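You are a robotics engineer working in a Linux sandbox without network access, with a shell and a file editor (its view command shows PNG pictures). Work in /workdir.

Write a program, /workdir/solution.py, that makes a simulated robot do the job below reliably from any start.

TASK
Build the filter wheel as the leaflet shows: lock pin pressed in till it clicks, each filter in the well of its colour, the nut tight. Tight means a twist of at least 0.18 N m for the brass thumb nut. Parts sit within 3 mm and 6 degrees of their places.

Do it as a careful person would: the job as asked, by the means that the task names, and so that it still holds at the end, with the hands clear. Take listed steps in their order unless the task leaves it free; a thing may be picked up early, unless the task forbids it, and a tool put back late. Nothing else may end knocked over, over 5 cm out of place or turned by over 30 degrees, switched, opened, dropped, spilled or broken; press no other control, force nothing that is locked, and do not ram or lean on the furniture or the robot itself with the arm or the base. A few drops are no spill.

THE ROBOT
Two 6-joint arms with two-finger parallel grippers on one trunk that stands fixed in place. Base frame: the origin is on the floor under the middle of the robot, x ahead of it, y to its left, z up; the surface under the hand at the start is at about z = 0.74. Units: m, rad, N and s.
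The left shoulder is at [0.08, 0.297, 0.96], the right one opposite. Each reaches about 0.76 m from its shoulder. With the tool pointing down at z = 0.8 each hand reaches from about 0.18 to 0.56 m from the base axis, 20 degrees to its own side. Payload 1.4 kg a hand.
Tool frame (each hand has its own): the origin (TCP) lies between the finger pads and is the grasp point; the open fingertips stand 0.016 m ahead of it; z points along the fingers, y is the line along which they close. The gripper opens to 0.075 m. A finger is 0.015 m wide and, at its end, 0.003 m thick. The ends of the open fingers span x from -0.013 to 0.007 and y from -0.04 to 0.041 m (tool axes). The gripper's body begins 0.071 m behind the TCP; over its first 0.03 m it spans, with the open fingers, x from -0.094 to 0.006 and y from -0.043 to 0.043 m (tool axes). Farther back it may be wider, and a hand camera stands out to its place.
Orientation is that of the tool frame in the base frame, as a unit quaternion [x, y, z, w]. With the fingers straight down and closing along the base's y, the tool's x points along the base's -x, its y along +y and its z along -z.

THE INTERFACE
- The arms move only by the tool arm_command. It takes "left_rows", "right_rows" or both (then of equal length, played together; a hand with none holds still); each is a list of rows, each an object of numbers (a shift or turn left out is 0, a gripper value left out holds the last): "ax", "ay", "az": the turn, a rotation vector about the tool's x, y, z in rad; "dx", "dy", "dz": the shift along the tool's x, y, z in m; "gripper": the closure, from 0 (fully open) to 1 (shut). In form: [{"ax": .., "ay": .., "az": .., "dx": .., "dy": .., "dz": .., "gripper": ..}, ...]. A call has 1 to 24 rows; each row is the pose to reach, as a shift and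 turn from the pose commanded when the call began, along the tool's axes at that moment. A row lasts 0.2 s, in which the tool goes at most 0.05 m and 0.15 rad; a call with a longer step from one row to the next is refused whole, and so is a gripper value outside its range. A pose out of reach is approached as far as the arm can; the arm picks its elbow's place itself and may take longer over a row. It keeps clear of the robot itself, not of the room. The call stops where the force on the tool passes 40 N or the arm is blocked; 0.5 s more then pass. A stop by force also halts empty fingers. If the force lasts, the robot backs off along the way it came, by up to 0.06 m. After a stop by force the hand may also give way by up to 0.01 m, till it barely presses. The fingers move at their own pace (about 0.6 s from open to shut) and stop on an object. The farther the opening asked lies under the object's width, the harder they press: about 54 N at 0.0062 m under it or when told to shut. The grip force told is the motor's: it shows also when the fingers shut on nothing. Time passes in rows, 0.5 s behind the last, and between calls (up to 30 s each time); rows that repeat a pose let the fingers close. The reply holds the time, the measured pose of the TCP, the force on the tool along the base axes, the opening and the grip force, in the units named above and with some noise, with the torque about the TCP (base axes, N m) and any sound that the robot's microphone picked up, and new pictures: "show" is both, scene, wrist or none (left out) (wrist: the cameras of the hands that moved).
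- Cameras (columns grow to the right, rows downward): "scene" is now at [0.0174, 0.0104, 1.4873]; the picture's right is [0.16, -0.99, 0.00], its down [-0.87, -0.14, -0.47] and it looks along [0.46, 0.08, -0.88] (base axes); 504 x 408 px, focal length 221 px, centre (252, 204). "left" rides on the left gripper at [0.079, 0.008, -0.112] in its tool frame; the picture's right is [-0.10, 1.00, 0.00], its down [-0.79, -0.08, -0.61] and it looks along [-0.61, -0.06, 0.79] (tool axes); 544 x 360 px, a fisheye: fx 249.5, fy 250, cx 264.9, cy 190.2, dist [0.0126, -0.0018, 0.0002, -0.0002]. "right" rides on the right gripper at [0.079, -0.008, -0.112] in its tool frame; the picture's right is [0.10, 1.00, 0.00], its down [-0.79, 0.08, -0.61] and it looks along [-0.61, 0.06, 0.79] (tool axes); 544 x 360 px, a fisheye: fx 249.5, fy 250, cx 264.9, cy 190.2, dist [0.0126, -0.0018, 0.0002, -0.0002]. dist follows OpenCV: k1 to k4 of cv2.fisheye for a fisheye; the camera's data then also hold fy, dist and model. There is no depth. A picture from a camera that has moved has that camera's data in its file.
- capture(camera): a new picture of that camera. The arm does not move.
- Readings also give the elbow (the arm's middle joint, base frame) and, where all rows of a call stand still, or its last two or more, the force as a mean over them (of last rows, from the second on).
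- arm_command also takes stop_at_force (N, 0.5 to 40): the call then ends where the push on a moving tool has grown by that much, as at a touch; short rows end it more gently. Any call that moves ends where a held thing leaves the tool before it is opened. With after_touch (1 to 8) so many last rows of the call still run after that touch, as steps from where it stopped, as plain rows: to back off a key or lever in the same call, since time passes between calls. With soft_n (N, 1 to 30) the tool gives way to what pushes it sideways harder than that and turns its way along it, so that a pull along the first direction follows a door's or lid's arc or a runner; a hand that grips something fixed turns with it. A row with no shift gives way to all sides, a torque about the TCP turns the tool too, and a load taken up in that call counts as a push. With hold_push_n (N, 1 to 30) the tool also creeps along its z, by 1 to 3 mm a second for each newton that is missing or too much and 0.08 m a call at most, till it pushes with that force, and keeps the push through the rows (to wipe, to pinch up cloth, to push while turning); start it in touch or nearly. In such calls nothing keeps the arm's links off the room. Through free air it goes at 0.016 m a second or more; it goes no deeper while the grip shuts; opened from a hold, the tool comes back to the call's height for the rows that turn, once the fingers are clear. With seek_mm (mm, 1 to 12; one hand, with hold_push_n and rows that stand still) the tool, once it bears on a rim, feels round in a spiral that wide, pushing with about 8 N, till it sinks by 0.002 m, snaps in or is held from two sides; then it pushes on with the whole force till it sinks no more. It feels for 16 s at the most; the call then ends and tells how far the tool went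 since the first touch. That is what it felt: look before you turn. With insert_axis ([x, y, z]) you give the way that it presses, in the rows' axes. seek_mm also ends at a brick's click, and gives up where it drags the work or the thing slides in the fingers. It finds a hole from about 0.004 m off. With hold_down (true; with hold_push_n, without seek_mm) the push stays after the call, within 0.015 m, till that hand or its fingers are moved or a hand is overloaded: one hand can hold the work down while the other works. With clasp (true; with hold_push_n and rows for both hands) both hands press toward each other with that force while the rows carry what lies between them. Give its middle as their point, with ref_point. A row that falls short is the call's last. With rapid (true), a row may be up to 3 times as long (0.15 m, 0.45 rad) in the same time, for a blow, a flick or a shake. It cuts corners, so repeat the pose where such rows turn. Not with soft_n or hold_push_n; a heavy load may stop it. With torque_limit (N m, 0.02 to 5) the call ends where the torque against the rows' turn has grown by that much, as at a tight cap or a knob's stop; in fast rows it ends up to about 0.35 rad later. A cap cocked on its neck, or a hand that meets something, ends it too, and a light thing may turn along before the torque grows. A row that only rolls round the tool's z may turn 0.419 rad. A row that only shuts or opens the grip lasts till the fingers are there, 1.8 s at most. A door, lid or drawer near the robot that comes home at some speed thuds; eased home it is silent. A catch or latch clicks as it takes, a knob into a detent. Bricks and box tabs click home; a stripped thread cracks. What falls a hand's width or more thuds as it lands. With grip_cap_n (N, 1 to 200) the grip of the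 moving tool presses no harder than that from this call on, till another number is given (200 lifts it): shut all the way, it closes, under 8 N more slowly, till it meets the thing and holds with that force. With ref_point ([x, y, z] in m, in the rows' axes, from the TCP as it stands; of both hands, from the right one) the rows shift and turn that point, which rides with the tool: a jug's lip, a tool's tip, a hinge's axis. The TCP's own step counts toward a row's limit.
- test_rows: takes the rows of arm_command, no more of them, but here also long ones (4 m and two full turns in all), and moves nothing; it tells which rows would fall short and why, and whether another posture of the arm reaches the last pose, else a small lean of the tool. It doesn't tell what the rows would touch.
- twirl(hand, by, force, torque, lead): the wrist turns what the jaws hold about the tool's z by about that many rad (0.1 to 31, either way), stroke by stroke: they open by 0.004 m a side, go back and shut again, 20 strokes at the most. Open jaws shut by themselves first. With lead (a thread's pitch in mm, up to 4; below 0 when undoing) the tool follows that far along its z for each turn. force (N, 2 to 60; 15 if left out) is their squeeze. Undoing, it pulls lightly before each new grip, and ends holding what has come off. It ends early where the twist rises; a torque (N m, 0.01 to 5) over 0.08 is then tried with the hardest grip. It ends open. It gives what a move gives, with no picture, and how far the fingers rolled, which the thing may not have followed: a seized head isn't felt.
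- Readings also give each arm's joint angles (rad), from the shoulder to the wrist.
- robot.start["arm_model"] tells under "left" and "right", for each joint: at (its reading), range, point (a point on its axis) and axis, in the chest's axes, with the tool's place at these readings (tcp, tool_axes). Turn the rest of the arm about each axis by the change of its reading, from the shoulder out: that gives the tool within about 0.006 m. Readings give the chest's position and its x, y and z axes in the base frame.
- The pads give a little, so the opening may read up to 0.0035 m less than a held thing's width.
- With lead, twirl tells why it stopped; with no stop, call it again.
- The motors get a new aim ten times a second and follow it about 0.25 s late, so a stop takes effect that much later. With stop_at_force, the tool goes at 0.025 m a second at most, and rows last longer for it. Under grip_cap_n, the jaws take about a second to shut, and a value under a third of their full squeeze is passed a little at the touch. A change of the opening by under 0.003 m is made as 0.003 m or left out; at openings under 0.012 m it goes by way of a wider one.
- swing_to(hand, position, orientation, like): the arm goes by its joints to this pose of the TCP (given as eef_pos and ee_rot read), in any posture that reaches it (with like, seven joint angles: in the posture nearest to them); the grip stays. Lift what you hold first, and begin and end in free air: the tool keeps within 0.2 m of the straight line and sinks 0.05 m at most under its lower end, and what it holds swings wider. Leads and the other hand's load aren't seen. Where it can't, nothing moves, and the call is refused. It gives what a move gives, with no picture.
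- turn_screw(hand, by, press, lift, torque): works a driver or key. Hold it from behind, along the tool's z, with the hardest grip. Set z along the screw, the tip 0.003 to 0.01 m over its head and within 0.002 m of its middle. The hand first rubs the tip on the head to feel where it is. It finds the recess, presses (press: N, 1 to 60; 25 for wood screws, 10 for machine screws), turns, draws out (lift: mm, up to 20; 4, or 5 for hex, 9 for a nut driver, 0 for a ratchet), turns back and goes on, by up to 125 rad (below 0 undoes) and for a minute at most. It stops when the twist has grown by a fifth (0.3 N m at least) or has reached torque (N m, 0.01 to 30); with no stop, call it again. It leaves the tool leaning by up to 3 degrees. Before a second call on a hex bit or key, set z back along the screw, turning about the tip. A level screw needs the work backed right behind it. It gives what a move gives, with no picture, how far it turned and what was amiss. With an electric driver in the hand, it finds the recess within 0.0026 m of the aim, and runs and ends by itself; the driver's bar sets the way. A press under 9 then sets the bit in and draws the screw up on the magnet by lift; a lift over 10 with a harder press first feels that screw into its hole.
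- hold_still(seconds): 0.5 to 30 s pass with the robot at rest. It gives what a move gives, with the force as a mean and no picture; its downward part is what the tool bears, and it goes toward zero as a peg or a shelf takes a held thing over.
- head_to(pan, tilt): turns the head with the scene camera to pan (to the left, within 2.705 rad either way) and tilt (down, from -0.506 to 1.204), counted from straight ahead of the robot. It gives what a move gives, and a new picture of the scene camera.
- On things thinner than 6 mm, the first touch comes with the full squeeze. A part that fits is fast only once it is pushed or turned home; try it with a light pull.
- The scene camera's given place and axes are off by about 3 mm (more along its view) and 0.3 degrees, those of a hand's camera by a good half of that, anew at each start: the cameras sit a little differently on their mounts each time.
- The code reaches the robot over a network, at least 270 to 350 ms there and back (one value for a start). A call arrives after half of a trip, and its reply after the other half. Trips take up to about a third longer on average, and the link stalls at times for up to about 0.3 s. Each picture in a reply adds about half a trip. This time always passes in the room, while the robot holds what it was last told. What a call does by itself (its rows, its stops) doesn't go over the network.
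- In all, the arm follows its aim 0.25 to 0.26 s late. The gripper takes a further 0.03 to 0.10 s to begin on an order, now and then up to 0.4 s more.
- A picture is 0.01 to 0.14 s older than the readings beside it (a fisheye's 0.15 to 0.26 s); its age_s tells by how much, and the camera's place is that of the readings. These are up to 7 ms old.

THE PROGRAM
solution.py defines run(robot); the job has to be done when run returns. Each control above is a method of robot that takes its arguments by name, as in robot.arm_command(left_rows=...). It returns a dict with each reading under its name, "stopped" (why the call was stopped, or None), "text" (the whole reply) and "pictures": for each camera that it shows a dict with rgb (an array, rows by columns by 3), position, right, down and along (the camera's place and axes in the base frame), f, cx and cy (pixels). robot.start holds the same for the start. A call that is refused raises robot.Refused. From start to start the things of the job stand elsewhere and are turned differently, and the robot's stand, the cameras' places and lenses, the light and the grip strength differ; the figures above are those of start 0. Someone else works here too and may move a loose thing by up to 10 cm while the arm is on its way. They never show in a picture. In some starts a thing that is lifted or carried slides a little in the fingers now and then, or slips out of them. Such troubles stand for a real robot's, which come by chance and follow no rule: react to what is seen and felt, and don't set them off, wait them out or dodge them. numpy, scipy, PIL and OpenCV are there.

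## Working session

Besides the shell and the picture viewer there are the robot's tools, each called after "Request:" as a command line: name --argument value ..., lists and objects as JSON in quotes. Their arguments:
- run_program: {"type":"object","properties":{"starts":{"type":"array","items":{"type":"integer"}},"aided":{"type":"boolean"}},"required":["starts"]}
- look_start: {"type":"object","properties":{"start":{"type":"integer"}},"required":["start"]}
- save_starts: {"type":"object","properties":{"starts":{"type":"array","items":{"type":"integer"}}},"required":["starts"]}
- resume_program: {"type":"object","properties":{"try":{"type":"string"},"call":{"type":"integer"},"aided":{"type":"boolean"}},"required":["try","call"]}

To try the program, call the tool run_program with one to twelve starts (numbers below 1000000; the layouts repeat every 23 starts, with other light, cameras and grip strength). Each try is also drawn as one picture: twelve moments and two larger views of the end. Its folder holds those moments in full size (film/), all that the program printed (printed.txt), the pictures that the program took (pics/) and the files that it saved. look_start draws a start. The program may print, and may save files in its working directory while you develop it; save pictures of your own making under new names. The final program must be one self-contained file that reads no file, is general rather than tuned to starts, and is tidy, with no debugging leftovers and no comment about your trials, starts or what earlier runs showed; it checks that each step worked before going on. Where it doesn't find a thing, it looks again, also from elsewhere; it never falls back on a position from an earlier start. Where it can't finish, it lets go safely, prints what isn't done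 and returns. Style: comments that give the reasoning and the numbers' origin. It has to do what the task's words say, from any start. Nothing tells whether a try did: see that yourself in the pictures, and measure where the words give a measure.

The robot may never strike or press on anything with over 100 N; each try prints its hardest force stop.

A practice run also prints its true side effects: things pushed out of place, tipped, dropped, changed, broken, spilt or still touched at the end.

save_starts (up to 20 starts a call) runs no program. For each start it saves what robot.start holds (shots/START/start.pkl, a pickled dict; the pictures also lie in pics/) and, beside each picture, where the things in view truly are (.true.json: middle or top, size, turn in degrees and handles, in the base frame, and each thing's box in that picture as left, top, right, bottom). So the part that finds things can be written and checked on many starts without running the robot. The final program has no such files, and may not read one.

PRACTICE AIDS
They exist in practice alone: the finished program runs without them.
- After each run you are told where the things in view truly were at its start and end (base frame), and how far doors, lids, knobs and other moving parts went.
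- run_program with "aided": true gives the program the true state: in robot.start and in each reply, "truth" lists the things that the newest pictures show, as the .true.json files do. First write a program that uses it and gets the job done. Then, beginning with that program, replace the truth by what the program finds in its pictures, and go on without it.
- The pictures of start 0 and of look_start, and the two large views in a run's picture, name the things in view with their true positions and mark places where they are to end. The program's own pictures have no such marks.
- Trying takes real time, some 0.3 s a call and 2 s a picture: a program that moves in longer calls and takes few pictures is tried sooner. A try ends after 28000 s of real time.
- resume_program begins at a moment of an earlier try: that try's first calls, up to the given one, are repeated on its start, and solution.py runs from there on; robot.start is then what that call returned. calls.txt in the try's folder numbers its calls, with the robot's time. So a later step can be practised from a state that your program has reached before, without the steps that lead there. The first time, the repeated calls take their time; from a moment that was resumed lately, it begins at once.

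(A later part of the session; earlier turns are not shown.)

Request:
run_program --starts '[2,5,9,10,3,14]' --aided true

```text
start 2: the program ran to its end; ended at 1406 s after 409 calls; force stops 0; side effects: none; picture: runs/032_start2/film.png
truly, at the start (base frame, m): filter viewer lamp middle [0.469, 0.117, 0.792], turned 169.0 degrees; opal diffuser middle [0.354, 0.337, 0.746], turned 56.0 degrees; brass collar middle [0.464, 0.552, 0.747], turned -87.0 degrees; filter turret middle [0.53, 0.427, 0.757], turned 15.0 degrees; red filter cell middle [0.415, -0.052, 0.748], turned -152.0 degrees; orange filter cell middle [0.476, -0.035, 0.748], turned -92.0 degrees; yellow filter cell middle [0.568, -0.081, 0.748], turned -156.0 degrees; green filter cell middle [0.387, -0.133, 0.748], turned 177.0 degrees; blue filter cell middle [0.461, -0.112, 0.748], turned 121.0 degrees; purple filter cell middle [0.676, -0.091, 0.748], turned -174.0 degrees; keeper ring middle [0.521, -0.343, 0.747], turned 155.0 degrees; thick washer middle [0.353, -0.21, 0.745], turned 20.0 degrees; brass thumb nut middle [0.48, -0.251, 0.747], turned 30.0 degrees; lock pin middle [0.339, 0.266, 0.747], turned -160.0 degrees; pin holder middle [0.375, 0.475, 0.75], turned -90.0 degrees
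truly, at the end (base frame, m): filter viewer lamp middle [0.469, 0.117, 0.792], turned 169.0 degrees; filter turret middle [0.46, 0.118, 0.809], turned 169.0 degrees; red filter cell middle [0.48, 0.168, 0.804], turned -132.0 degrees; orange filter cell middle [0.431, 0.15, 0.804], turned -72.0 degrees; yellow filter cell middle [0.421, 0.099, 0.804], turned -126.0 degrees; green filter cell middle [0.461, 0.065, 0.804], turned -173.0 degrees; blue filter cell middle [0.51, 0.082, 0.804], turned 141.0 degrees; purple filter cell middle [0.52, 0.134, 0.804], turned -157.0 degrees; keeper ring middle [0.471, 0.117, 0.819], turned -144.0 degrees; thick washer middle [0.471, 0.117, 0.832], turned 59.0 degrees; brass thumb nut middle [0.471, 0.116, 0.844], turned 61.0 degrees; lock pin middle [0.384, 0.133, 0.798], turned -153.0 degrees; pin holder middle [0.375, 0.475, 0.75], turned -90.0 degrees
ok 13

start 5: the program ran to its end; ended at 933 s after 289 calls; force stops 0; side effects: none; picture: runs/032_start5/film.png
truly, at the start (base frame, m): filter viewer lamp middle [0.443, 0.115, 0.792], turned -178.0 degrees; opal diffuser middle [0.339, 0.282, 0.746], turned -82.0 degrees; brass collar middle [0.407, 0.318, 0.747], turned -17.0 degrees; filter turret middle [0.531, 0.324, 0.757], turned -3.0 degrees; red filter cell middle [0.388, -0.031, 0.748], turned -87.0 degrees; orange filter cell middle [0.587, 0.045, 0.748], turned 63.0 degrees; yellow filter cell middle [0.4, -0.092, 0.748], turned 171.0 degrees; green filter cell middle [0.372, -0.366, 0.748], turned 54.0 degrees; blue filter cell middle [0.596, -0.108, 0.748], turned 32.0 degrees; purple filter cell middle [0.449, -0.034, 0.748], turned 108.0 degrees; keeper ring middle [0.505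, -0.322, 0.747], turned -157.0 degrees; thick washer middle [0.626, -0.237, 0.745], turned 112.0 degrees; brass thumb nut middle [0.44, -0.215, 0.747], turned -27.0 degrees; lock pin middle [0.364, 0.481, 0.747], turned 163.0 degrees; pin holder middle [0.375, 0.425, 0.75], turned -90.0 degrees
truly, at the end (base frame, m): filter viewer lamp middle [0.443, 0.115, 0.792], turned -178.0 degrees; filter turret middle [0.434, 0.115, 0.809], turned -178.0 degrees; red filter cell middle [0.442, 0.168, 0.804], turned -118.0 degrees; orange filter cell middle [0.398, 0.14, 0.804], turned 23.0 degrees; yellow filter cell middle [0.4, 0.088, 0.804], turned -169.0 degrees; green filter cell middle [0.446, 0.064, 0.804], turned 104.0 degrees; blue filter cell middle [0.49, 0.091, 0.804], turned 51.0 degrees; purple filter cell middle [0.489, 0.143, 0.804], turned 128.0 degrees; keeper ring middle [0.444, 0.116, 0.819], turned -107.0 degrees; thick washer middle [0.472, 0.165, 0.817], turned 150.0 degrees; brass thumb nut middle [0.44, -0.215, 0.747], turned -27.0 degrees; lock pin middle [0.357, 0.112, 0.798], turned 81.0 degrees; pin holder middle [0.375, 0.425, 0.75], turned -90.0 degrees
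TROUBLE it takes too many steps 11

start 9: the program ran to its end; ended at 1239 s after 380 calls; force stops 0; side effects: none; picture: runs/032_start9/film.png
truly, at the start (base frame, m): filter viewer lamp middle [0.417, 0.133, 0.792], turned 153.0 degrees; opal diffuser middle [0.296, 0.386, 0.746], turned 54.0 degrees; brass collar middle [0.402, 0.557, 0.747], turned -92.0 degrees; filter turret middle [0.49, 0.398, 0.757], turned 8.0 degrees; red filter cell middle [0.383, -0.209, 0.748], turned -104.0 degrees; orange filter cell middle [0.399, -0.303, 0.748], turned 140.0 degrees; yellow filter cell middle [0.41, -0.081, 0.748], turned 1.0 degrees; green filter cell middle [0.325, -0.332, 0.748], turned 49.0 degrees; blue filter cell middle [0.534, -0.172, 0.748], turned -180.0 degrees; purple filter cell middle [0.542, -0.092, 0.748], turned 65.0 degrees; keeper ring middle [0.325, -0.05, 0.747], turned -90.0 degrees; thick washer middle [0.474, -0.131, 0.745], turned 90.0 degrees; brass thumb nut middle [0.483, -0.047, 0.747], turned 74.0 degrees; lock pin middle [0.297, 0.584, 0.747], turned -158.0 degrees; pin holder middle [0.325, 0.475, 0.75], turned -90.0 degrees
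truly, at the end (base frame, m): filter viewer lamp middle [0.417, 0.133, 0.792], turned 153.0 degrees; filter turret middle [0.41, 0.137, 0.809], turned 153.0 degrees; red filter cell middle [0.442, 0.178, 0.804], turned -65.0 degrees; orange filter cell middle [0.391, 0.176, 0.804], turned 140.0 degrees; yellow filter cell middle [0.366, 0.13, 0.804], turned 21.0 degrees; green filter cell middle [0.394, 0.086, 0.804], turned -140.0 degrees; blue filter cell middle [0.447, 0.089, 0.804], turned -159.0 degrees; purple filter cell middle [0.471, 0.135, 0.804], turned 85.0 degrees; keeper ring middle [0.419, 0.132, 0.819], turned -59.0 degrees; thick washer middle [0.546, -0.1, 0.745], turned 141.0 degrees; brass thumb nut middle [0.483, -0.047, 0.747], turned 74.0 degrees; lock pin middle [0.341, 0.173, 0.798], turned 102.0 degrees; pin holder middle [0.325, 0.475, 0.75], turned -90.0 degrees
TROUBLE it takes too many steps 11

start 10: the program ran to its end; ended at 1277 s after 386 calls; force stops 0; side effects: none; picture: runs/032_start10/film.png
truly, at the start (base frame, m): filter viewer lamp middle [0.522, 0.041, 0.792], turned -91.0 degrees; opal diffuser middle [0.378, 0.137, 0.746], turned 154.0 degrees; brass collar middle [0.38, 0.269, 0.747], turned 44.0 degrees; filter turret middle [0.581, 0.297, 0.757], turned 166.0 degrees; red filter cell middle [0.612, -0.343, 0.748], turned -131.0 degrees; orange filter cell middle [0.456, -0.202, 0.748], turned -120.0 degrees; yellow filter cell middle [0.524, -0.331, 0.748], turned 110.0 degrees; green filter cell middle [0.512, -0.12, 0.748], turned 19.0 degrees; blue filter cell middle [0.637, -0.192, 0.748], turned -4.0 degrees; purple filter cell middle [0.394, -0.087, 0.748], turned -33.0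 degrees; keeper ring middle [0.703, -0.307, 0.747], turned -160.0 degrees; thick washer middle [0.543, -0.196, 0.745], turned -38.0 degrees; brass thumb nut middle [0.453, -0.147, 0.747], turned 70.0 degrees; lock pin middle [0.553, 0.426, 0.747], turned -55.0 degrees; pin holder middle [0.425, 0.375, 0.75], turned -90.0 degrees
truly, at the end (base frame, m): filter viewer lamp middle [0.522, 0.041, 0.792], turned -91.0 degrees; filter turret middle [0.521, 0.032, 0.809], turned -92.0 degrees; red filter cell middle [0.47, 0.045, 0.804], turned -91.0 degrees; orange filter cell middle [0.494, -0.001, 0.804], turned -99.0 degrees; yellow filter cell middle [0.546, -0.003, 0.804], turned 140.0 degrees; green filter cell middle [0.573, 0.042, 0.804], turned 19.0 degrees; blue filter cell middle [0.549, 0.088, 0.804], turned 24.0 degrees; purple filter cell middle [0.496, 0.089, 0.804], turned -13.0 degrees; keeper ring middle [0.521, 0.042, 0.819], turned -121.0 degrees; thick washer middle [0.597, -0.176, 0.745], turned 8.0 degrees; brass thumb nut middle [0.453, -0.147, 0.747], turned 70.0 degrees; lock pin middle [0.52, -0.045, 0.798], turned 145.0 degrees; pin holder middle [0.425, 0.375, 0.75], turned -90.0 degrees
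TROUBLE it takes too many steps 11

start 3: the program ran to its end; ended at 2704 s after 769 calls; force stops 0; side effects: none; picture: runs/032_start3/film.png
truly, at the start (base frame, m): filter viewer lamp middle [0.529, 0.069, 0.792], turned -84.0 degrees; opal diffuser middle [0.463, 0.498, 0.746], turned -121.0 degrees; brass collar middle [0.421, 0.294, 0.747], turned 22.0 degrees; filter turret middle [0.581, 0.322, 0.757], turned 103.0 degrees; red filter cell middle [0.41, -0.203, 0.748], turned -71.0 degrees; orange filter cell middle [0.567, -0.267, 0.748], turned 70.0 degrees; yellow filter cell middle [0.396, -0.015, 0.748], turned 12.0 degrees; green filter cell middle [0.467, -0.371, 0.748], turned -11.0 degrees; blue filter cell middle [0.682, -0.007, 0.748], turned 61.0 degrees; purple filter cell middle [0.533, -0.177, 0.748], turned 178.0 degrees; keeper ring middle [0.448, -0.105, 0.747], turned -89.0 degrees; thick washer middle [0.757, -0.159, 0.745], turned -62.0 degrees; brass thumb nut middle [0.675, -0.098, 0.747], turned -96.0 degrees; lock pin middle [0.384, 0.157, 0.747], turned -121.0 degrees
truly, at the end (base frame, m): filter viewer lamp middle [0.529, 0.069, 0.792], turned -84.0 degrees; filter turret middle [0.53, 0.061, 0.809], turned -84.0 degrees; red filter cell middle [0.477, 0.066, 0.804], turned -51.0 degrees; orange filter cell middle [0.507, 0.024, 0.804], turned 110.0 degrees; yellow filter cell middle [0.559, 0.03, 0.804], turned 23.0 degrees; green filter cell middle [0.58, 0.077, 0.804], turned 30.0 degrees; blue filter cell middle [0.55, 0.119, 0.804], turned 81.0 degrees; purple filter cell middle [0.498, 0.113, 0.804], turned -151.0 degrees; keeper ring middle [0.528, 0.072, 0.819], turned -68.0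 degrees; thick washer middle [0.529, 0.072, 0.832], turned -20.0 degrees; brass thumb nut middle [0.529, 0.071, 0.844], turned -87.0 degrees; lock pin middle [0.538, -0.016, 0.8], turned 150.0 degrees; pin holder middle [0.425, 0.425, 0.75], turned -90.0 degrees
ok 13

start 14: the program ran to its end; ended at 2241 s after 678 calls; force stops 0; side effects: none; picture: runs/032_start14/film.png
truly, at the start (base frame, m): filter viewer lamp middle [0.51, -0.012, 0.792], turned -90.0 degrees; opal diffuser middle [0.438, 0.138, 0.746], turned 25.0 degrees; brass collar middle [0.52, 0.453, 0.747], turned 11.0 degrees; filter turret middle [0.582, 0.254, 0.757], turned 69.0 degrees; red filter cell middle [0.581, -0.202, 0.748], turned 17.0 degrees; orange filter cell middle [0.638, -0.063, 0.748], turned 95.0 degrees; yellow filter cell middle [0.522, -0.241, 0.748], turned 42.0 degrees; green filter cell middle [0.607, -0.34, 0.748], turned -158.0 degrees; blue filter cell middle [0.671, -0.001, 0.748], turned -174.0 degrees; purple filter cell middle [0.38, -0.087, 0.748], turned -174.0 degrees; keeper ring middle [0.416, -0.232, 0.747], turned -94.0 degrees; thick washer middle [0.382, -0.324, 0.745], turned 46.0 degrees; brass thumb nut middle [0.548, -0.316, 0.747], turned 57.0 degrees; lock pin middle [0.446, 0.434, 0.747], turned -130.0 degrees; pin holder middle [0.425, 0.325, 0.75], turned -90.0 degrees
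truly, at the end (base frame, m): filter viewer lamp middle [0.51, -0.012, 0.792], turned -90.0 degrees; filter turret middle [0.51, -0.02, 0.809], turned -90.0 degrees; red filter cell middle [0.457, -0.01, 0.804], turned 48.0 degrees; orange filter cell middle [0.483, -0.055, 0.804], turned 95.0 degrees; yellow filter cell middle [0.536, -0.055, 0.804], turned 62.0 degrees; blue filter cell middle [0.536, 0.035, 0.804], turned -166.0 degrees; purple filter cell middle [0.484, 0.035, 0.804], turned -154.0 degrees; keeper ring middle [0.509, -0.01, 0.819], turned -74.0 degrees; brass thumb nut middle [0.51, -0.01, 0.844], turned 73.0 degrees; lock pin middle [0.51, -0.098, 0.798], turned -87.0 degrees; pin holder middle [0.42, 0.329, 0.75], turned -93.0 degrees
ok 13
```

```bash
cd /workdir; for s in 2 5 9 10 3 14; do echo == $s; ./L 032_start$s -s 130; done
```

```text
== 2
>> Setback: the purple stays on a rim
>> Setback: the purple is not where it was
 LOCATE purple {'c': array([0.42, 0.27, 0.75]), 'yaw': -137.0, 'tilt': 0, 'z': [0.74, 0.756]}
 located [-1.4  2.3 -0. ] tilt 0 {'c': array([0.42, 0.27, 0.75]), 'yaw': -137.0, 'tilt': 0, 'z': [0.74, 0.756]}
END ok done 13 calls 409 real 2828 | tur [1.  0.7 0. ] t0 pin [ 0.5  0.5 -0.5] t0 pur [ 0.2 -0.4 -0.2] t0 blu [ 0.1  0.5 -0.2] t0 
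  #95  left=23 t 341.4  heard: snap
  #397  left=24 torque_limit=0.2 t 1376.0 STOP stopped in row 14 (left hand): the torque grew by the amount asked; the commanded p
== 5
  seated washer False -0.16 #242 bel [-0.  0.  0.] t0 true [-28.7 -49.  -15. ] t9 agr 0.56 lamp 0.79
>> Setback: the washer is not where it was
 LOCATE washer {'c': array([0.47, 0.17, 0.82]), 'yaw': 150.0, 'tilt': 9, 'z': [0.81, 0.825]}
 located [ 1.6  1.3 -2.8] tilt 118 {'c': array([0.47, 0.17, 0.82]), 'yaw': 150.0, 'tilt': 9, 'z': [0.81, 0.825]}
>> Setback: the washer is out of reach
>> Setback: the washer is out of reach
>> Setback: the washer is out of reach
>> Setback: the washer is out of reach
>> Setback: the washer is out of reach
>> Setback: the washer is out of reach
>> Setback: the washer is out of reach
END TROUBLE it takes too many steps done 11 calls 289 real 1418 | tur [ 1.  -0.3  0. ] t0 pin [ 0.1 -0.  -0.5] t0 pur [ 0.1 -0.4 -
  #100  left=23 t 341.6  heard: snap
== 9
>> Setback: the washer is not where it was
 LOCATE washer {'c': array([ 0.5 , -0.12,  0.74]), 'yaw': 139.0, 'tilt': 0, 'z': [0.74, 0.75]}
 located [-1.3  3.9 -0.9] tilt 0 {'c': array([ 0.5 , -0.12,  0.74]), 'yaw': 139.0, 'tilt': 0, 'z': [0.74, 0.75]}
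>> Setback: the washer is not where it was
 LOCATE washer {'c': array([ 0.51, -0.12,  0.74]), 'yaw': 141.0, 'tilt': 0, 'z': [0.74, 0.75]}
 located [-0.4  3.8 -1.4] tilt 0 {'c': array([ 0.51, -0.12,  0.74]), 'yaw': 141.0, 'tilt': 0, 'z': [0.74, 0.75]}
>> Setback: the washer is not where it was
 LOCATE washer {'c': array([ 0.51, -0.12,  0.74]), 'yaw': 144.0, 'tilt': 0, 'z': [0.74, 0.75]}
 located [ 0.   3.7 -1.9] tilt 0 {'c': array([ 0.51, -0.12,  0.74]), 'yaw': 144.0, 'tilt': 0, 'z': [0.74, 0.75]}
>> Setback: the washer is not where it was
 LOCATE washer {'c': array([ 0.52, -0.11,  0.74]), 'yaw': 143.0, 'tilt': 0, 'z': [0.74, 0.75]}
 located [-0.4  3.8 -2.3] tilt 0 {'c': array([ 0.52, -0.11,  0.74]), 'yaw': 143.0, 'tilt': 0, 'z': [0.74, 0.75]}
>> Setback: the washer is not where it was
 LOCATE washer {'c': array([ 0.53, -0.11,  0.74]), 'yaw': 135.0, 'tilt': 0, 'z': [0.74, 0.75]}
 located [-0.6  3.5 -2.6] tilt 0 {'c': array([ 0.53, -0.11,  0.74]), 'yaw': 135.0, 'tilt': 0, 'z': [0.74, 0.75]}
>> Setback: the washer is not where it was
 LOCATE washer {'c': array([ 0.53, -0.1 ,  0.74]), 'yaw': 142.0, 'tilt': 0, 'z': [0.74, 0.75]}
 located [ 0.2  4.2 -2.9] tilt 0 {'c': array([ 0.53, -0.1 ,  0.74]), 'yaw': 142.0, 'tilt': 0, 'z': [0.74, 0.75]}
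>> Setback: the washer is not where it was
 LOCATE washer {'c': array([ 0.54, -0.1 ,  0.74]), 'yaw': 140.0, 'tilt': 0, 'z': [0.74, 0.75]}
 located [ 0.4  3.6 -3.1] tilt 0 {'c': array([ 0.54, -0.1 ,  0.74]), 'yaw': 140.0, 'tilt': 0, 'z': [0.74, 0.75]}
>> Setback: the washer is not where it was
 LOCATE washer {'c': array([ 0.55, -0.1 ,  0.74]), 'yaw': 141.0, 'tilt': 0, 'z': [0.74, 0.75]}
 located [ 0.3  4.2 -3.3] tilt 0 {'c': array([ 0.55, -0.1 ,  0.74]), 'yaw': 141.0, 'tilt': 0, 'z': [0.74, 0.75]}
END TROUBLE it takes too many steps done 11 calls 380 real 1634 | tur [ 0.1 -0.4  0. ] t0 pin [-0.1 -1.1 -0.5] t0 pur [-0.2 -0.3 -
  #120  left=23 t 401.1  heard: snap
== 10
>> Setback: the turret is not where it was
 LOCATE turret {'c': array([0.58, 0.3 , 0.76]), 'yaw': 166.0, 'tilt': 0, 'z': [0.74, 0.774]}
 located [-4.   2.   0.2] tilt 0 {'c': array([0.58, 0.3 , 0.76]), 'yaw': 166.0, 'tilt': 0, 'z': [0.74, 0.774]}
>> Setback: the turret is not where it was
 LOCATE turret {'c': array([0.56, 0.29, 0.76]), 'yaw': 166.0, 'tilt': 0, 'z': [0.74, 0.774]}
 located [-3.8  2.5  0.5] tilt 0 {'c': array([0.56, 0.29, 0.76]), 'yaw': 166.0, 'tilt': 0, 'z': [0.74, 0.774]}
>> Setback: the turret is not where it was
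 LOCATE turret {'c': array([0.55, 0.29, 0.76]), 'yaw': 166.0, 'tilt': 0, 'z': [0.74, 0.774]}
 located [-4.6  2.2  0.7] tilt 0 {'c': array([0.55, 0.29, 0.76]), 'yaw': 166.0, 'tilt': 0, 'z': [0.74, 0.774]}
>> Setback: the washer is not where it was
 LOCATE washer {'c': array([ 0.56, -0.19,  0.74]), 'yaw': -6.0, 'tilt': 0, 'z': [0.74, 0.75]}
 located [-4.8  0.8  0.8] tilt 0 {'c': array([ 0.56, -0.19,  0.74]), 'yaw': -6.0, 'tilt': 0, 'z': [0.74, 0.75]}
>> Setback: the washer is not where it was
 LOCATE washer {'c': array([ 0.56, -0.19,  0.74]), 'yaw': -6.0, 'tilt': 0, 'z': [0.74, 0.75]}
 located [-5.3  0.5  0.8] tilt 0 {'c': array([ 0.56, -0.19,  0.74]), 'yaw': -6.0, 'tilt': 0, 'z': [0.74, 0.75]}
>> Setback: the washer is not where it was
 LOCATE washer {'c': array([ 0.57, -0.18,  0.74]), 'yaw': 19.0, 'tilt': 0, 'z': [0.74, 0.75]}
 located [-5.8  0.6  0.8] tilt 0 {'c': array([ 0.57, -0.18,  0.74]), 'yaw': 19.0, 'tilt': 0, 'z': [0.74, 0.75]}
>> Setback: the washer is not where it was
 LOCATE washer {'c': array([ 0.57, -0.18,  0.74]), 'yaw': 19.0, 'tilt': 0, 'z': [0.74, 0.75]}
 located [-6.2  0.7  0.9] tilt 0 {'c': array([ 0.57, -0.18,  0.74]), 'yaw': 19.0, 'tilt': 0, 'z': [0.74, 0.75]}
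>> Setback: the washer is not where it was
 LOCATE washer {'c': array([ 0.57, -0.18,  0.74]), 'yaw': 19.0, 'tilt': 0, 'z': [0.74, 0.75]}
 located [-6.4  0.3  0.9] tilt 0 {'c': array([ 0.57, -0.18,  0.74]), 'yaw': 19.0, 'tilt': 0, 'z': [0.74, 0.75]}
>> Setback: the washer is not where it was
 LOCATE washer {'c': array([ 0.58, -0.18,  0.74]), 'yaw': 11.0, 'tilt': 0, 'z': [0.74, 0.75]}
 located [-5.4  0.9  0.9] tilt 0 {'c': array([ 0.58, -0.18,  0.74]), 'yaw': 11.0, 'tilt': 0, 'z': [0.74, 0.75]}
>> Setback: the washer is not where it was
 LOCATE washer {'c': array([ 0.59, -0.18,  0.74]), 'yaw': 10.0, 'tilt': 0, 'z': [0.74, 0.75]}
 located [-5.8  0.1  0.9] tilt 0 {'c': array([ 0.59, -0.18,  0.74]), 'yaw': 10.0, 'tilt': 0, 'z': [0.74, 0.75]}
>> Setback: the washer is not where it was
 LOCATE washer {'c': array([ 0.6 , -0.18,  0.74]), 'yaw': 8.0, 'tilt': 0, 'z': [0.74, 0.75]}
 located [-6.4 -0.5  1. ] tilt 0 {'c': array([ 0.6 , -0.18,  0.74]), 'yaw': 8.0, 'tilt': 0, 'z': [0.74, 0.75]}
END TROUBLE it takes too many steps done 11 calls 386 real 1710 | tur [ 1.  -0.7  0. ] t0 pin [ 0.  -0.5 -0.5] t0 pur [-0.5 -0.8 -
  #149  right=23 t 499.4  heard: snap
== 3
>> Setback: the collar stays on a rim
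>> Setback: the collar stays on a rim
>> Setback: the collar stays on a rim
>> Setback: the diffuser stays on a rim
  seated diffuser False 0.25 #184 bel [-0.1 -0.6 -0.2] t0 true [-0.5 -0.   0. ] t0 agr 0.93 lamp 0.83
>> Setback: the green stays on a rim
 SLIDE right [-0.04 -0.    0.  ] {'c': array([ 0.76, -0.16,  0.74]), 'yaw': -62.0, 'tilt': 0, 'z': [0.74, 0.75]}
 SLIDE right [-0.04 -0.    0.  ] {'c': array([ 0.76, -0.16,  0.74]), 'yaw': -62.0, 'tilt': 0, 'z': [0.74, 0.75]}
>> Setback: the washer is not where it was
 LOCATE washer {'c': array([ 0.73, -0.16,  0.74]), 'yaw': -71.0, 'tilt': 0, 'z': [0.74, 0.75]}
 located [-1.7  0.6 -3. ] tilt 0 {'c': array([ 0.73, -0.16,  0.74]), 'yaw': -71.0, 'tilt': 0, 'z': [0.74, 0.75]}
>> Setback: the washer is not where it was
 LOCATE washer {'c': array([ 0.73, -0.16,  0.74]), 'yaw': -77.0, 'tilt': 0, 'z': [0.74, 0.75]}
 located [-1.8  1.4 -3.5] tilt 0 {'c': array([ 0.73, -0.16,  0.74]), 'yaw': -77.0, 'tilt': 0, 'z': [0.74, 0.75]}
 SLIDE right [-0.04 -0.    0.  ] {'c': array([ 0.73, -0.16,  0.74]), 'yaw': -77.0, 'tilt': 0, 'z': [0.74, 0.75]}
>> Setback: the washer is not where it was
 LOCATE washer {'c': array([ 0.7 , -0.16,  0.74]), 'yaw': -78.0, 'tilt': 0, 'z': [0.74, 0.75]}
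 located [-1.7  0.9 -3.9] tilt 0 {'c': array([ 0.7 , -0.16,  0.74]), 'yaw': -78.0, 'tilt': 0, 'z': [0.74, 0.75]}
>> Setback: the washer is not where it was
 LOCATE washer {'c': array([ 0.71, -0.16,  0.74]), 'yaw': -77.0, 'tilt': 0, 'z': [0.74, 0.75]}
 located [-2.   1.  -4.2] tilt 0 {'c': array([ 0.71, -0.16,  0.74]), 'yaw': -77.0, 'tilt': 0, 'z': [0.74, 0.75]}
>> Setback: the washer stays on a rim
>> Setback: the nut is not where it was
 LOCATE nut {'c': array([0.53, 0.07, 0.85]), 'yaw': 174.0, 'tilt': 0, 'z': [0.842, 0.857]}
 located [-1.6  2.1 -5.6] tilt 1 {'c': array([0.53, 0.07, 0.85]), 'yaw': 174.0, 'tilt': 0, 'z': [0.842, 0.857]}
END ok done 13 calls 769 real 5090 | tur [0.1 0.2 0. ] t0 pin [-0.5  0.1  1.5] t0 pur [ 0.  -0.2 -0.2] t0 blu [-0.5  0.1 -0.2] t0 
  #258  right=23 t 949.8  heard: snap
  #755  left=24 torque_limit=0.2 t 2671.5 STOP stopped in row 21 (left hand): the torque grew by the amount asked; the commanded p
== 14
>> Setback: that is the washer, not the diffuser
>> Setback: the turret is not where it was
 LOCATE turret {'c': array([0.56, 0.25, 0.76]), 'yaw': 68.0, 'tilt': 0, 'z': [0.74, 0.774]}
 located [ 4.4  2.9 -1.8] tilt 0 {'c': array([0.56, 0.25, 0.76]), 'yaw': 68.0, 'tilt': 0, 'z': [0.74, 0.774]}
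>> Setback: the turret is not where it was
 LOCATE turret {'c': array([0.54, 0.25, 0.76]), 'yaw': 67.0, 'tilt': 0, 'z': [0.74, 0.774]}
 located [ 4.9  3.6 -2.6] tilt 0 {'c': array([0.54, 0.25, 0.76]), 'yaw': 67.0, 'tilt': 0, 'z': [0.74, 0.774]}
>> Setback: the turret is not where it was
 LOCATE turret {'c': array([0.51, 0.25, 0.76]), 'yaw': 66.0, 'tilt': 0, 'z': [0.74, 0.774]}
 located [ 4.8  3.9 -3.2] tilt 0 {'c': array([0.51, 0.25, 0.76]), 'yaw': 66.0, 'tilt': 0, 'z': [0.74, 0.774]}
>> Setback: the turret is not where it was
 LOCATE turret {'c': array([0.49, 0.25, 0.76]), 'yaw': 66.0, 'tilt': 0, 'z': [0.74, 0.774]}
 located [ 5.3  4.  -3.7] tilt 0 {'c': array([0.49, 0.25, 0.76]), 'yaw': 66.0, 'tilt': 0, 'z': [0.74, 0.774]}
 SLIDE left [0.01 0.04 0.  ] {'c': array([ 0.67, -0.  ,  0.75]), 'yaw': -174.0, 'tilt': 0, 'z': [0.74, 0.756]}
 SLIDE left [0.01 0.04 0.  ] {'c': array([0.67, 0.  , 0.75]), 'yaw': -176.0, 'tilt': 0, 'z': [0.74, 0.756]}
 SLIDE left [0.01 0.04 0.  ] {'c': array([0.67, 0.  , 0.75]), 'yaw': -176.0, 'tilt': 0, 'z': [0.74, 0.756]}
 SLIDE left [0.01 0.04 0.  ] {'c': array([0.67, 0.  , 0.75]), 'yaw': -176.0, 'tilt': 0, 'z': [0.74, 0.756]}
 SLIDE left [0.01 0.04 0.  ] {'c': array([0.67, 0.  , 0.75]), 'yaw': -176.0, 'tilt': 0, 'z': [0.74, 0.756]}
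 SLIDE left [0.01 0.04 0.  ] {'c': array([0.67, 0.  , 0.75]), 'yaw': -176.0, 'tilt': 0, 'z': [0.74, 0.756]}
 SLIDE left [0.01 0.04 0.  ] {'c': array([0.67, 0.  , 0.75]), 'yaw': -176.0, 'tilt': 0, 'z': [0.74, 0.756]}
 SLIDE left [0.01 0.04 0.  ] {'c': array([0.67, 0.  , 0.75]), 'yaw': -177.0, 'tilt': 0, 'z': [0.74, 0.756]}
 SLIDE left [0.01 0.04 0.  ] {'c': array([0.67, 0.  , 0.75]), 'yaw': -176.0, 'tilt': 0, 'z': [0.74, 0.756]}
 SLIDE left [0.01 0.04 0.  ] {'c': array([0.67, 0.  , 0.75]), 'yaw': -176.0, 'tilt': 0, 'z': [0.74, 0.756]}
 SLIDE right [ 0.01 -0.04  0.  ] {'c': array([ 0.67, -0.  ,  0.75]), 'yaw': -176.0, 'tilt': 0, 'z': [0.74, 0.756]}
 SLIDE right [ 0.01 -0.07  0.  ] {'c': array([ 0.67, -0.03,  0.75]), 'yaw': -176.0, 'tilt': 0, 'z': [0.74, 0.756]}
 SLIDE right [ 0.01 -0.04  0.  ] {'c': array([ 0.64, -0.06,  0.75]), 'yaw': 95.0, 'tilt': 0, 'z': [0.74, 0.756]}
END ok done 13 calls 678 real 4507 | tur [0. 0. 0.] t0 pin [ 0.  -0.  -0.5] t0 pur [ 0.  -0.  -0.2] t0 blu [ 0.   0.  -0.2] t0 gre
  #217  right=23 t 731.3  heard: snap
  #664  right=24 torque_limit=0.2 t 2209.3 STOP stopped in row 19 (right hand): the torque grew by the amount asked; the commanded
```

```bash
cd /workdir && ./L 032_start9 -a | sed -n '/STEP washer/,$p' | head -32 | cut -c1-130; echo; ./L 032_start10 -a | sed -n '/STEP turret/,$p' | head -16 | cut -c1-170; echo;  ./L 032_start5 | sed -n '/STEP washer/,$p' | head -14 | cut -c1-130
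```

```text
STEP washer #246 err [-0.  5. -1.]
 grip right merit 1.7 tilt 0>0 to [0.42 0.14 0.83]
  #247  left=6 t 809.2 F [-1.7, 1.5, -1.8] open 0.0489 0.0  
  #248  left=22 t 814.4 F [1.9, 1.7, 1.1] open 0.0489 0.1  
  #249  right=24 t 820.1 F [0.4, -0.3, 0.1] open 0.0459 0.1  
  #250  right=6 t 822.1 F [0.5, -0.1, 0.3] open 0.0459 0.2  
  confirm #250 washer 0.65 [-0.4  4.5 -1.5]
  #251  right=8 t 825.0 F [0.3, -0.2, 0.5] open 0.0459 0.1  
  confirm #251 washer 0.58 [-12.4   0.1  -1.5]
  #252  right=16 t 829.6 F [0.0, 0.4, 0.2] open 0.0459 0.1  
  #253  right=4 t 832.0 F [-0.4, 0.3, -0.3] open 0.0 35.7  
>> Setback: the washer is not where it was
RECOVER #253 the washer is not where it was
  #254  right=4 t 833.7 F [1.2, 0.0, 0.6] open 0.0 35.4  
  #255  right=4 t 835.5 F [-0.2, -0.1, -0.1] open 0.01 0.1  
  #256  right=6 t 837.5 F [0.2, -0.1, -1.1] open 0.01 0.1  
 LOCATE washer {'c': array([ 0.5 , -0.12,  0.74]), 'yaw': 139.0, 'tilt': 0, 'z': [0.74, 0.75]}
  #257  right=6 t 839.6 F [0.2, -0.1, -0.4] open 0.01 0.0  
  #258  right=19 t 844.2 F [-0.2, -0.3, 1.0] open 0.0751 0.0  
  inspect #258 0.90 [ 497.41 -118.7     0.  ] tilt 0
  #259  right=10 t 849.7 F [-3.6, -1.1, 0.1] open 0.0751 0.1  
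  #260  right=8 t 852.1 F [0.5, -1.1, -0.1] open 0.0751 0.1  
 located [-1.3  3.9 -0.9] tilt 0 {'c': array([ 0.5 , -0.12,  0.74]), 'yaw': 139.0, 'tilt': 0, 'z': [0.74, 0.75]}
  #261  right=6 t 855.6 F [-0.2, -0.1, 0.1] open 0.0751 0.1  
  #262  right=23 t 861.1 F [0.4, -0.1, 0.5] open 0.0751 0.0  
  #263 head_to pan=0.15 tilt=1.0 t 862.4 F [0.5, -0.3, 0.5] open 0.0751 0.2  
STEP washer #263 err [-1.  4. -1.]
 grip right merit 1.8 tilt 0>0 to [0.42 0.14 0.83]
  #264  right=24 t 870.5 F [0.6, 0.4, 0.4] open 0.0459 0.1  
  #265  right=1 t 871.6 F [-1.2, -0.1, 0.5] open 0.0459 0.1  
  #266  right=6 t 873.6 F [0.9, 0.1, 0.1] open 0.0459 0.0  
  confirm #266 washer 0.69 [-0.7  4.  -1.5]

STEP turret #39 err [-4.  2.  0.]
 grip left merit 2.7 tilt 0>0 to [0.52 0.04 0.81]
  #40  left=16 t 144.4 F [-5.0, 0.3, -0.1] open 0.0399 0.0  
  #41  left=6 t 146.4 F [-0.3, -0.5, 0.2] open 0.0399 0.1  
  #42  left=8 t 149.3 F [0.6, -0.5, -0.5] open 0.0399 0.0  
  #43  left=16 t 153.6 F [0.3, -0.5, -1.0] open 0.0399 0.1  
  #44  left=4 t 155.8 F [-0.5, -0.7, 0.4] open 0.0287 57.9  
  #45  left=3 t 157.2 F [-1.2, 0.1, 0.0] open 0.0287 58.1  
  held #45 lean 20 open 28.7 agr 0.83 err [-4.6  2.8  0. ] tilt 0 true 0
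  #46  left=8 t 160.0 F [0.2, -0.4, -3.7] open 0.0287 57.7  
  #47  left=5 t 162.2 F [0.9, -0.3, -2.6] open 0.0287 58.1  
  #48  left=4 t 164.0 F [-0.9, -0.7, -0.5] open 0.0398 0.0  
>> Setback: the turret is not where it was
RECOVER #48 the turret is not where it was
  #49  left=4 t 165.7 F [0.4, 0.0, -0.3] open 0.0398 0.0  
  #50  left=6 t 167.8 F [-0.9, -0.3, -2.1] open 0.0398 0.0  

STEP washer #224 err [-0.  2.  0.]
 grip right merit 1.8 tilt 0>0 to [0.44 0.12 0.83]
  confirm #228 washer 0.56 [-0.2  2.3  0. ]
  held #232 lean 30 open 33.5 agr 0.42 err [-13.2   1.9  -0.5] tilt 2 true 0
  above #237 bel [-0.1 -2.1 29.3] t1 true [ -8.5 -13.6  33. ] t4 agr 0.33 lamp 0.83
  lower #238 bel [ 1.2 -0.1 14.3] t0 true [ -7.4 -11.7  18. ] t3 agr 0.40 lamp 0.82
  above #238 bel [ 1.2 -0.1 14.3] t0 true [ -7.4 -11.7  18. ] t3 agr 0.40 lamp 0.82
  lower #239 bel [-2.5 -3.7 13.5] t3 true [-11.5 -14.5  17. ] t2 agr 0.41 lamp 0.83
  seated washer False -0.16 #242 bel [-0.  0.  0.] t0 true [-28.7 -49.  -15. ] t9 agr 0.56 lamp 0.79
>> Setback: the washer is not where it was
RECOVER #242 the washer is not where it was
 LOCATE washer {'c': array([0.47, 0.17, 0.82]), 'yaw': 150.0, 'tilt': 9, 'z': [0.81, 0.825]}
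  inspect #249 0.67 [472.79 166.67  59.  ] tilt 90
 located [ 1.6  1.3 -2.8] tilt 118 {'c': array([0.47, 0.17, 0.82]), 'yaw': 150.0, 'tilt': 9, 'z': [0.81, 0.825]}
```

```bash
cd /workdir && cat dev/rp.py; python dev/rp.py 032_start9 246 250 251 252 -c 180,130,380,330 -s 2.5 -n 3
```

```text
"""Offline replay: python dev/rp.py RUN CK first last [-o calls...]; overlays go to tmp/a.png"""
import sys,glob,os; sys.path.insert(0,'/workdir/dev')
import dj
from dj import *
class Stop(BaseException): pass
def load(run):
    d=sorted(glob.glob('/workdir/runs/%s*'%run))[0]; start,rec=pickle.load(open(d+'/rec.pkl','rb'))
    files=sorted(glob.glob(d+'/pics/*.png'),key=lambda f:int(f.split('/')[-1].split('_')[0])); n=sum(len(r[3].get('pictures') or {}) for r in rec); files=files[len(files)-n:]
    it=iter(files)
    for r in rec:
        for c,p in (r[3].get('pictures') or {}).items(): p['file']=next(it)
    return d,start,rec
def rgb(p): return cv2.imread(p['file'])[...,::-1].copy()
class Fake:
    Refused=Exception
    def __init__(s,start,rec,n,last): s.start=start; s.rec={r[0]:r for r in rec}; s.n=n; s.last=last
    def __getattr__(s,name):
        def call(**kw):
            s.n+=1
            if s.n>s.last or s.n not in s.rec: raise Stop
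            n,nm,k,r=s.rec[s.n]
            if nm!=name or {a:len(b) for a,b in k.items() if a.endswith('rows')}.keys()!={a:0 for a in kw if a.endswith('rows')}.keys() or k.get('show')!=kw.get('show'): print('diverged at',n); raise Stop
            r=dict(r)
            if r.get('pictures'): r['pictures']={c:{**p,'rgb':rgb(p)} for c,p in r['pictures'].items()}
            return r
        return call
def replay(run,ck,last,hook=None):
    d,start,rec=load(run); os.makedirs('/workdir/tmp/rp',exist_ok=True); os.chdir('/workdir/tmp/rp'); open('log.txt','w')
    R=dj.R=Rec(Fake(start,rec,ck,last)); R.now={}; core.print=lambda *a: R.say('>>',*a)
    if ck:
        job,T=pickle.load(open(d+'/ck%d.pkl'%ck,'rb')); R.T=T; R.n=ck; job.hook(R)
        for n,b in job.parts.items(): b.solids=SHAPES[n]
    else: job=DJob(R)
    take=Arm.take
    def t(a,reply):
        take(a,reply)
        if hook and reply.get('pictures'): hook(job,a,R,reply['pictures'][a.side])
    Arm.take=t
    try: job.build()
    except Stop: pass
    finally: Arm.take=take
    return job,R
if __name__=='__main__':
    a=sys.argv[1:]; o={'-c':'0,0,544,360','-s':'1','-n':'3'}
    for k in list(o):
        if k in a: i=a.index(k); o[k]=a[i+1]; del a[i:i+2]
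    run,ck,*want=a; want=list(map(int,want)); ims=[]; s=int(o['-s']); x0,y0,x1,y1=[s*int(v) for v in o['-c'].split(',')]
    def hook(job,arm,R,p):
        if R.n in want:
            im=overlay(job.world,arm.view,p['rgb'],s)[y0:y1,x0:x1].copy(); cv2.putText(im,str(R.n),(4,20),0,.6,(0,0,255),2); ims.append(im)
            print(R.n,{k[:3]:'%.2f %s'%(v,dj.err(job.parts[k])) for k,v in arm.seen.items() if np.linalg.norm(job.parts[k].pose()[0]-arm.hand.pose()[0])<.15})
    replay(run,int(ck),max(want),hook); montage(ims,int(o['-n']),'/workdir/tmp/a.png')Traceback (most recent call last):
  File "/workdir/dev/rp.py", line 47, in <module>
    run,ck,*want=a; want=list(map(int,want)); ims=[]; s=int(o['-s']); x0,y0,x1,y1=[s*int(v) for v in o['-c'].split(',')]
                                                        ~~~^^^^^^^^^
ValueError: invalid literal for int() with base 10: '2.5'
```

View /workdir/tmp/a.png

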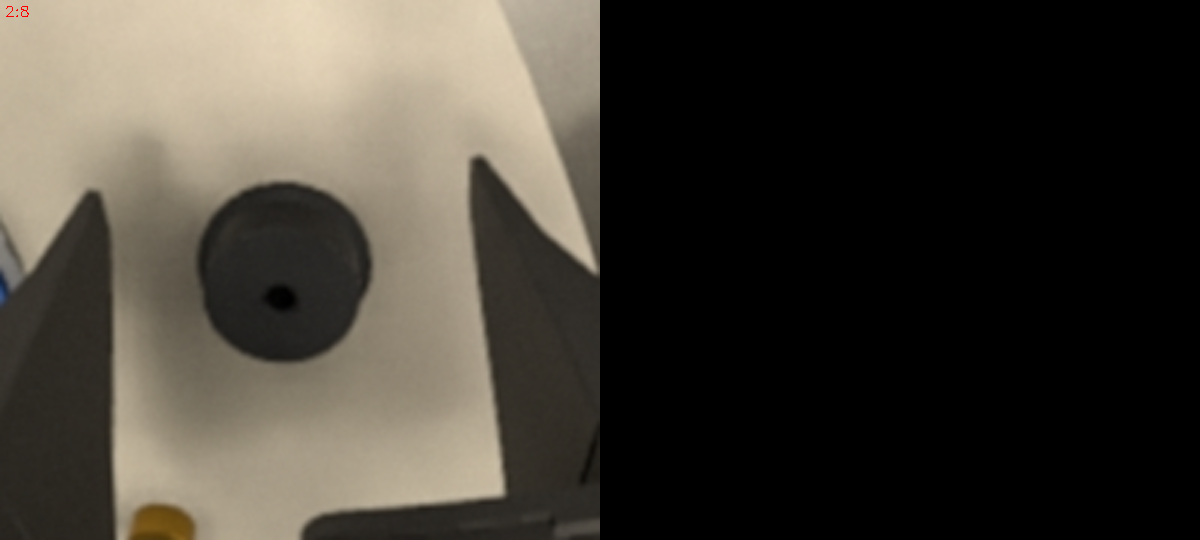

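```bash
cd /workdir && sed -i 's/    try: job.build()/    try: job.resume() if ck else job.build()/' dev/rp.py && python dev/rp.py 032_start9 246 250 251 252 -c 180,110,360,300 -s 3 -n 3
```

```text
250 {'was': '0.65 [-0.4  4.5 -1.5]', 'nut': '0.77 [-1.4  5.1 -0.8]'}
251 {'was': '0.58 [-12.4   0.1  -1.5]', 'nut': '0.78 [-1.4  5.1 -0.8]'}
252 {'was': '0.50 [-12.3   0.1  -1.5]', 'nut': '0.73 [-1.4  5.1 -0.8]'}
```

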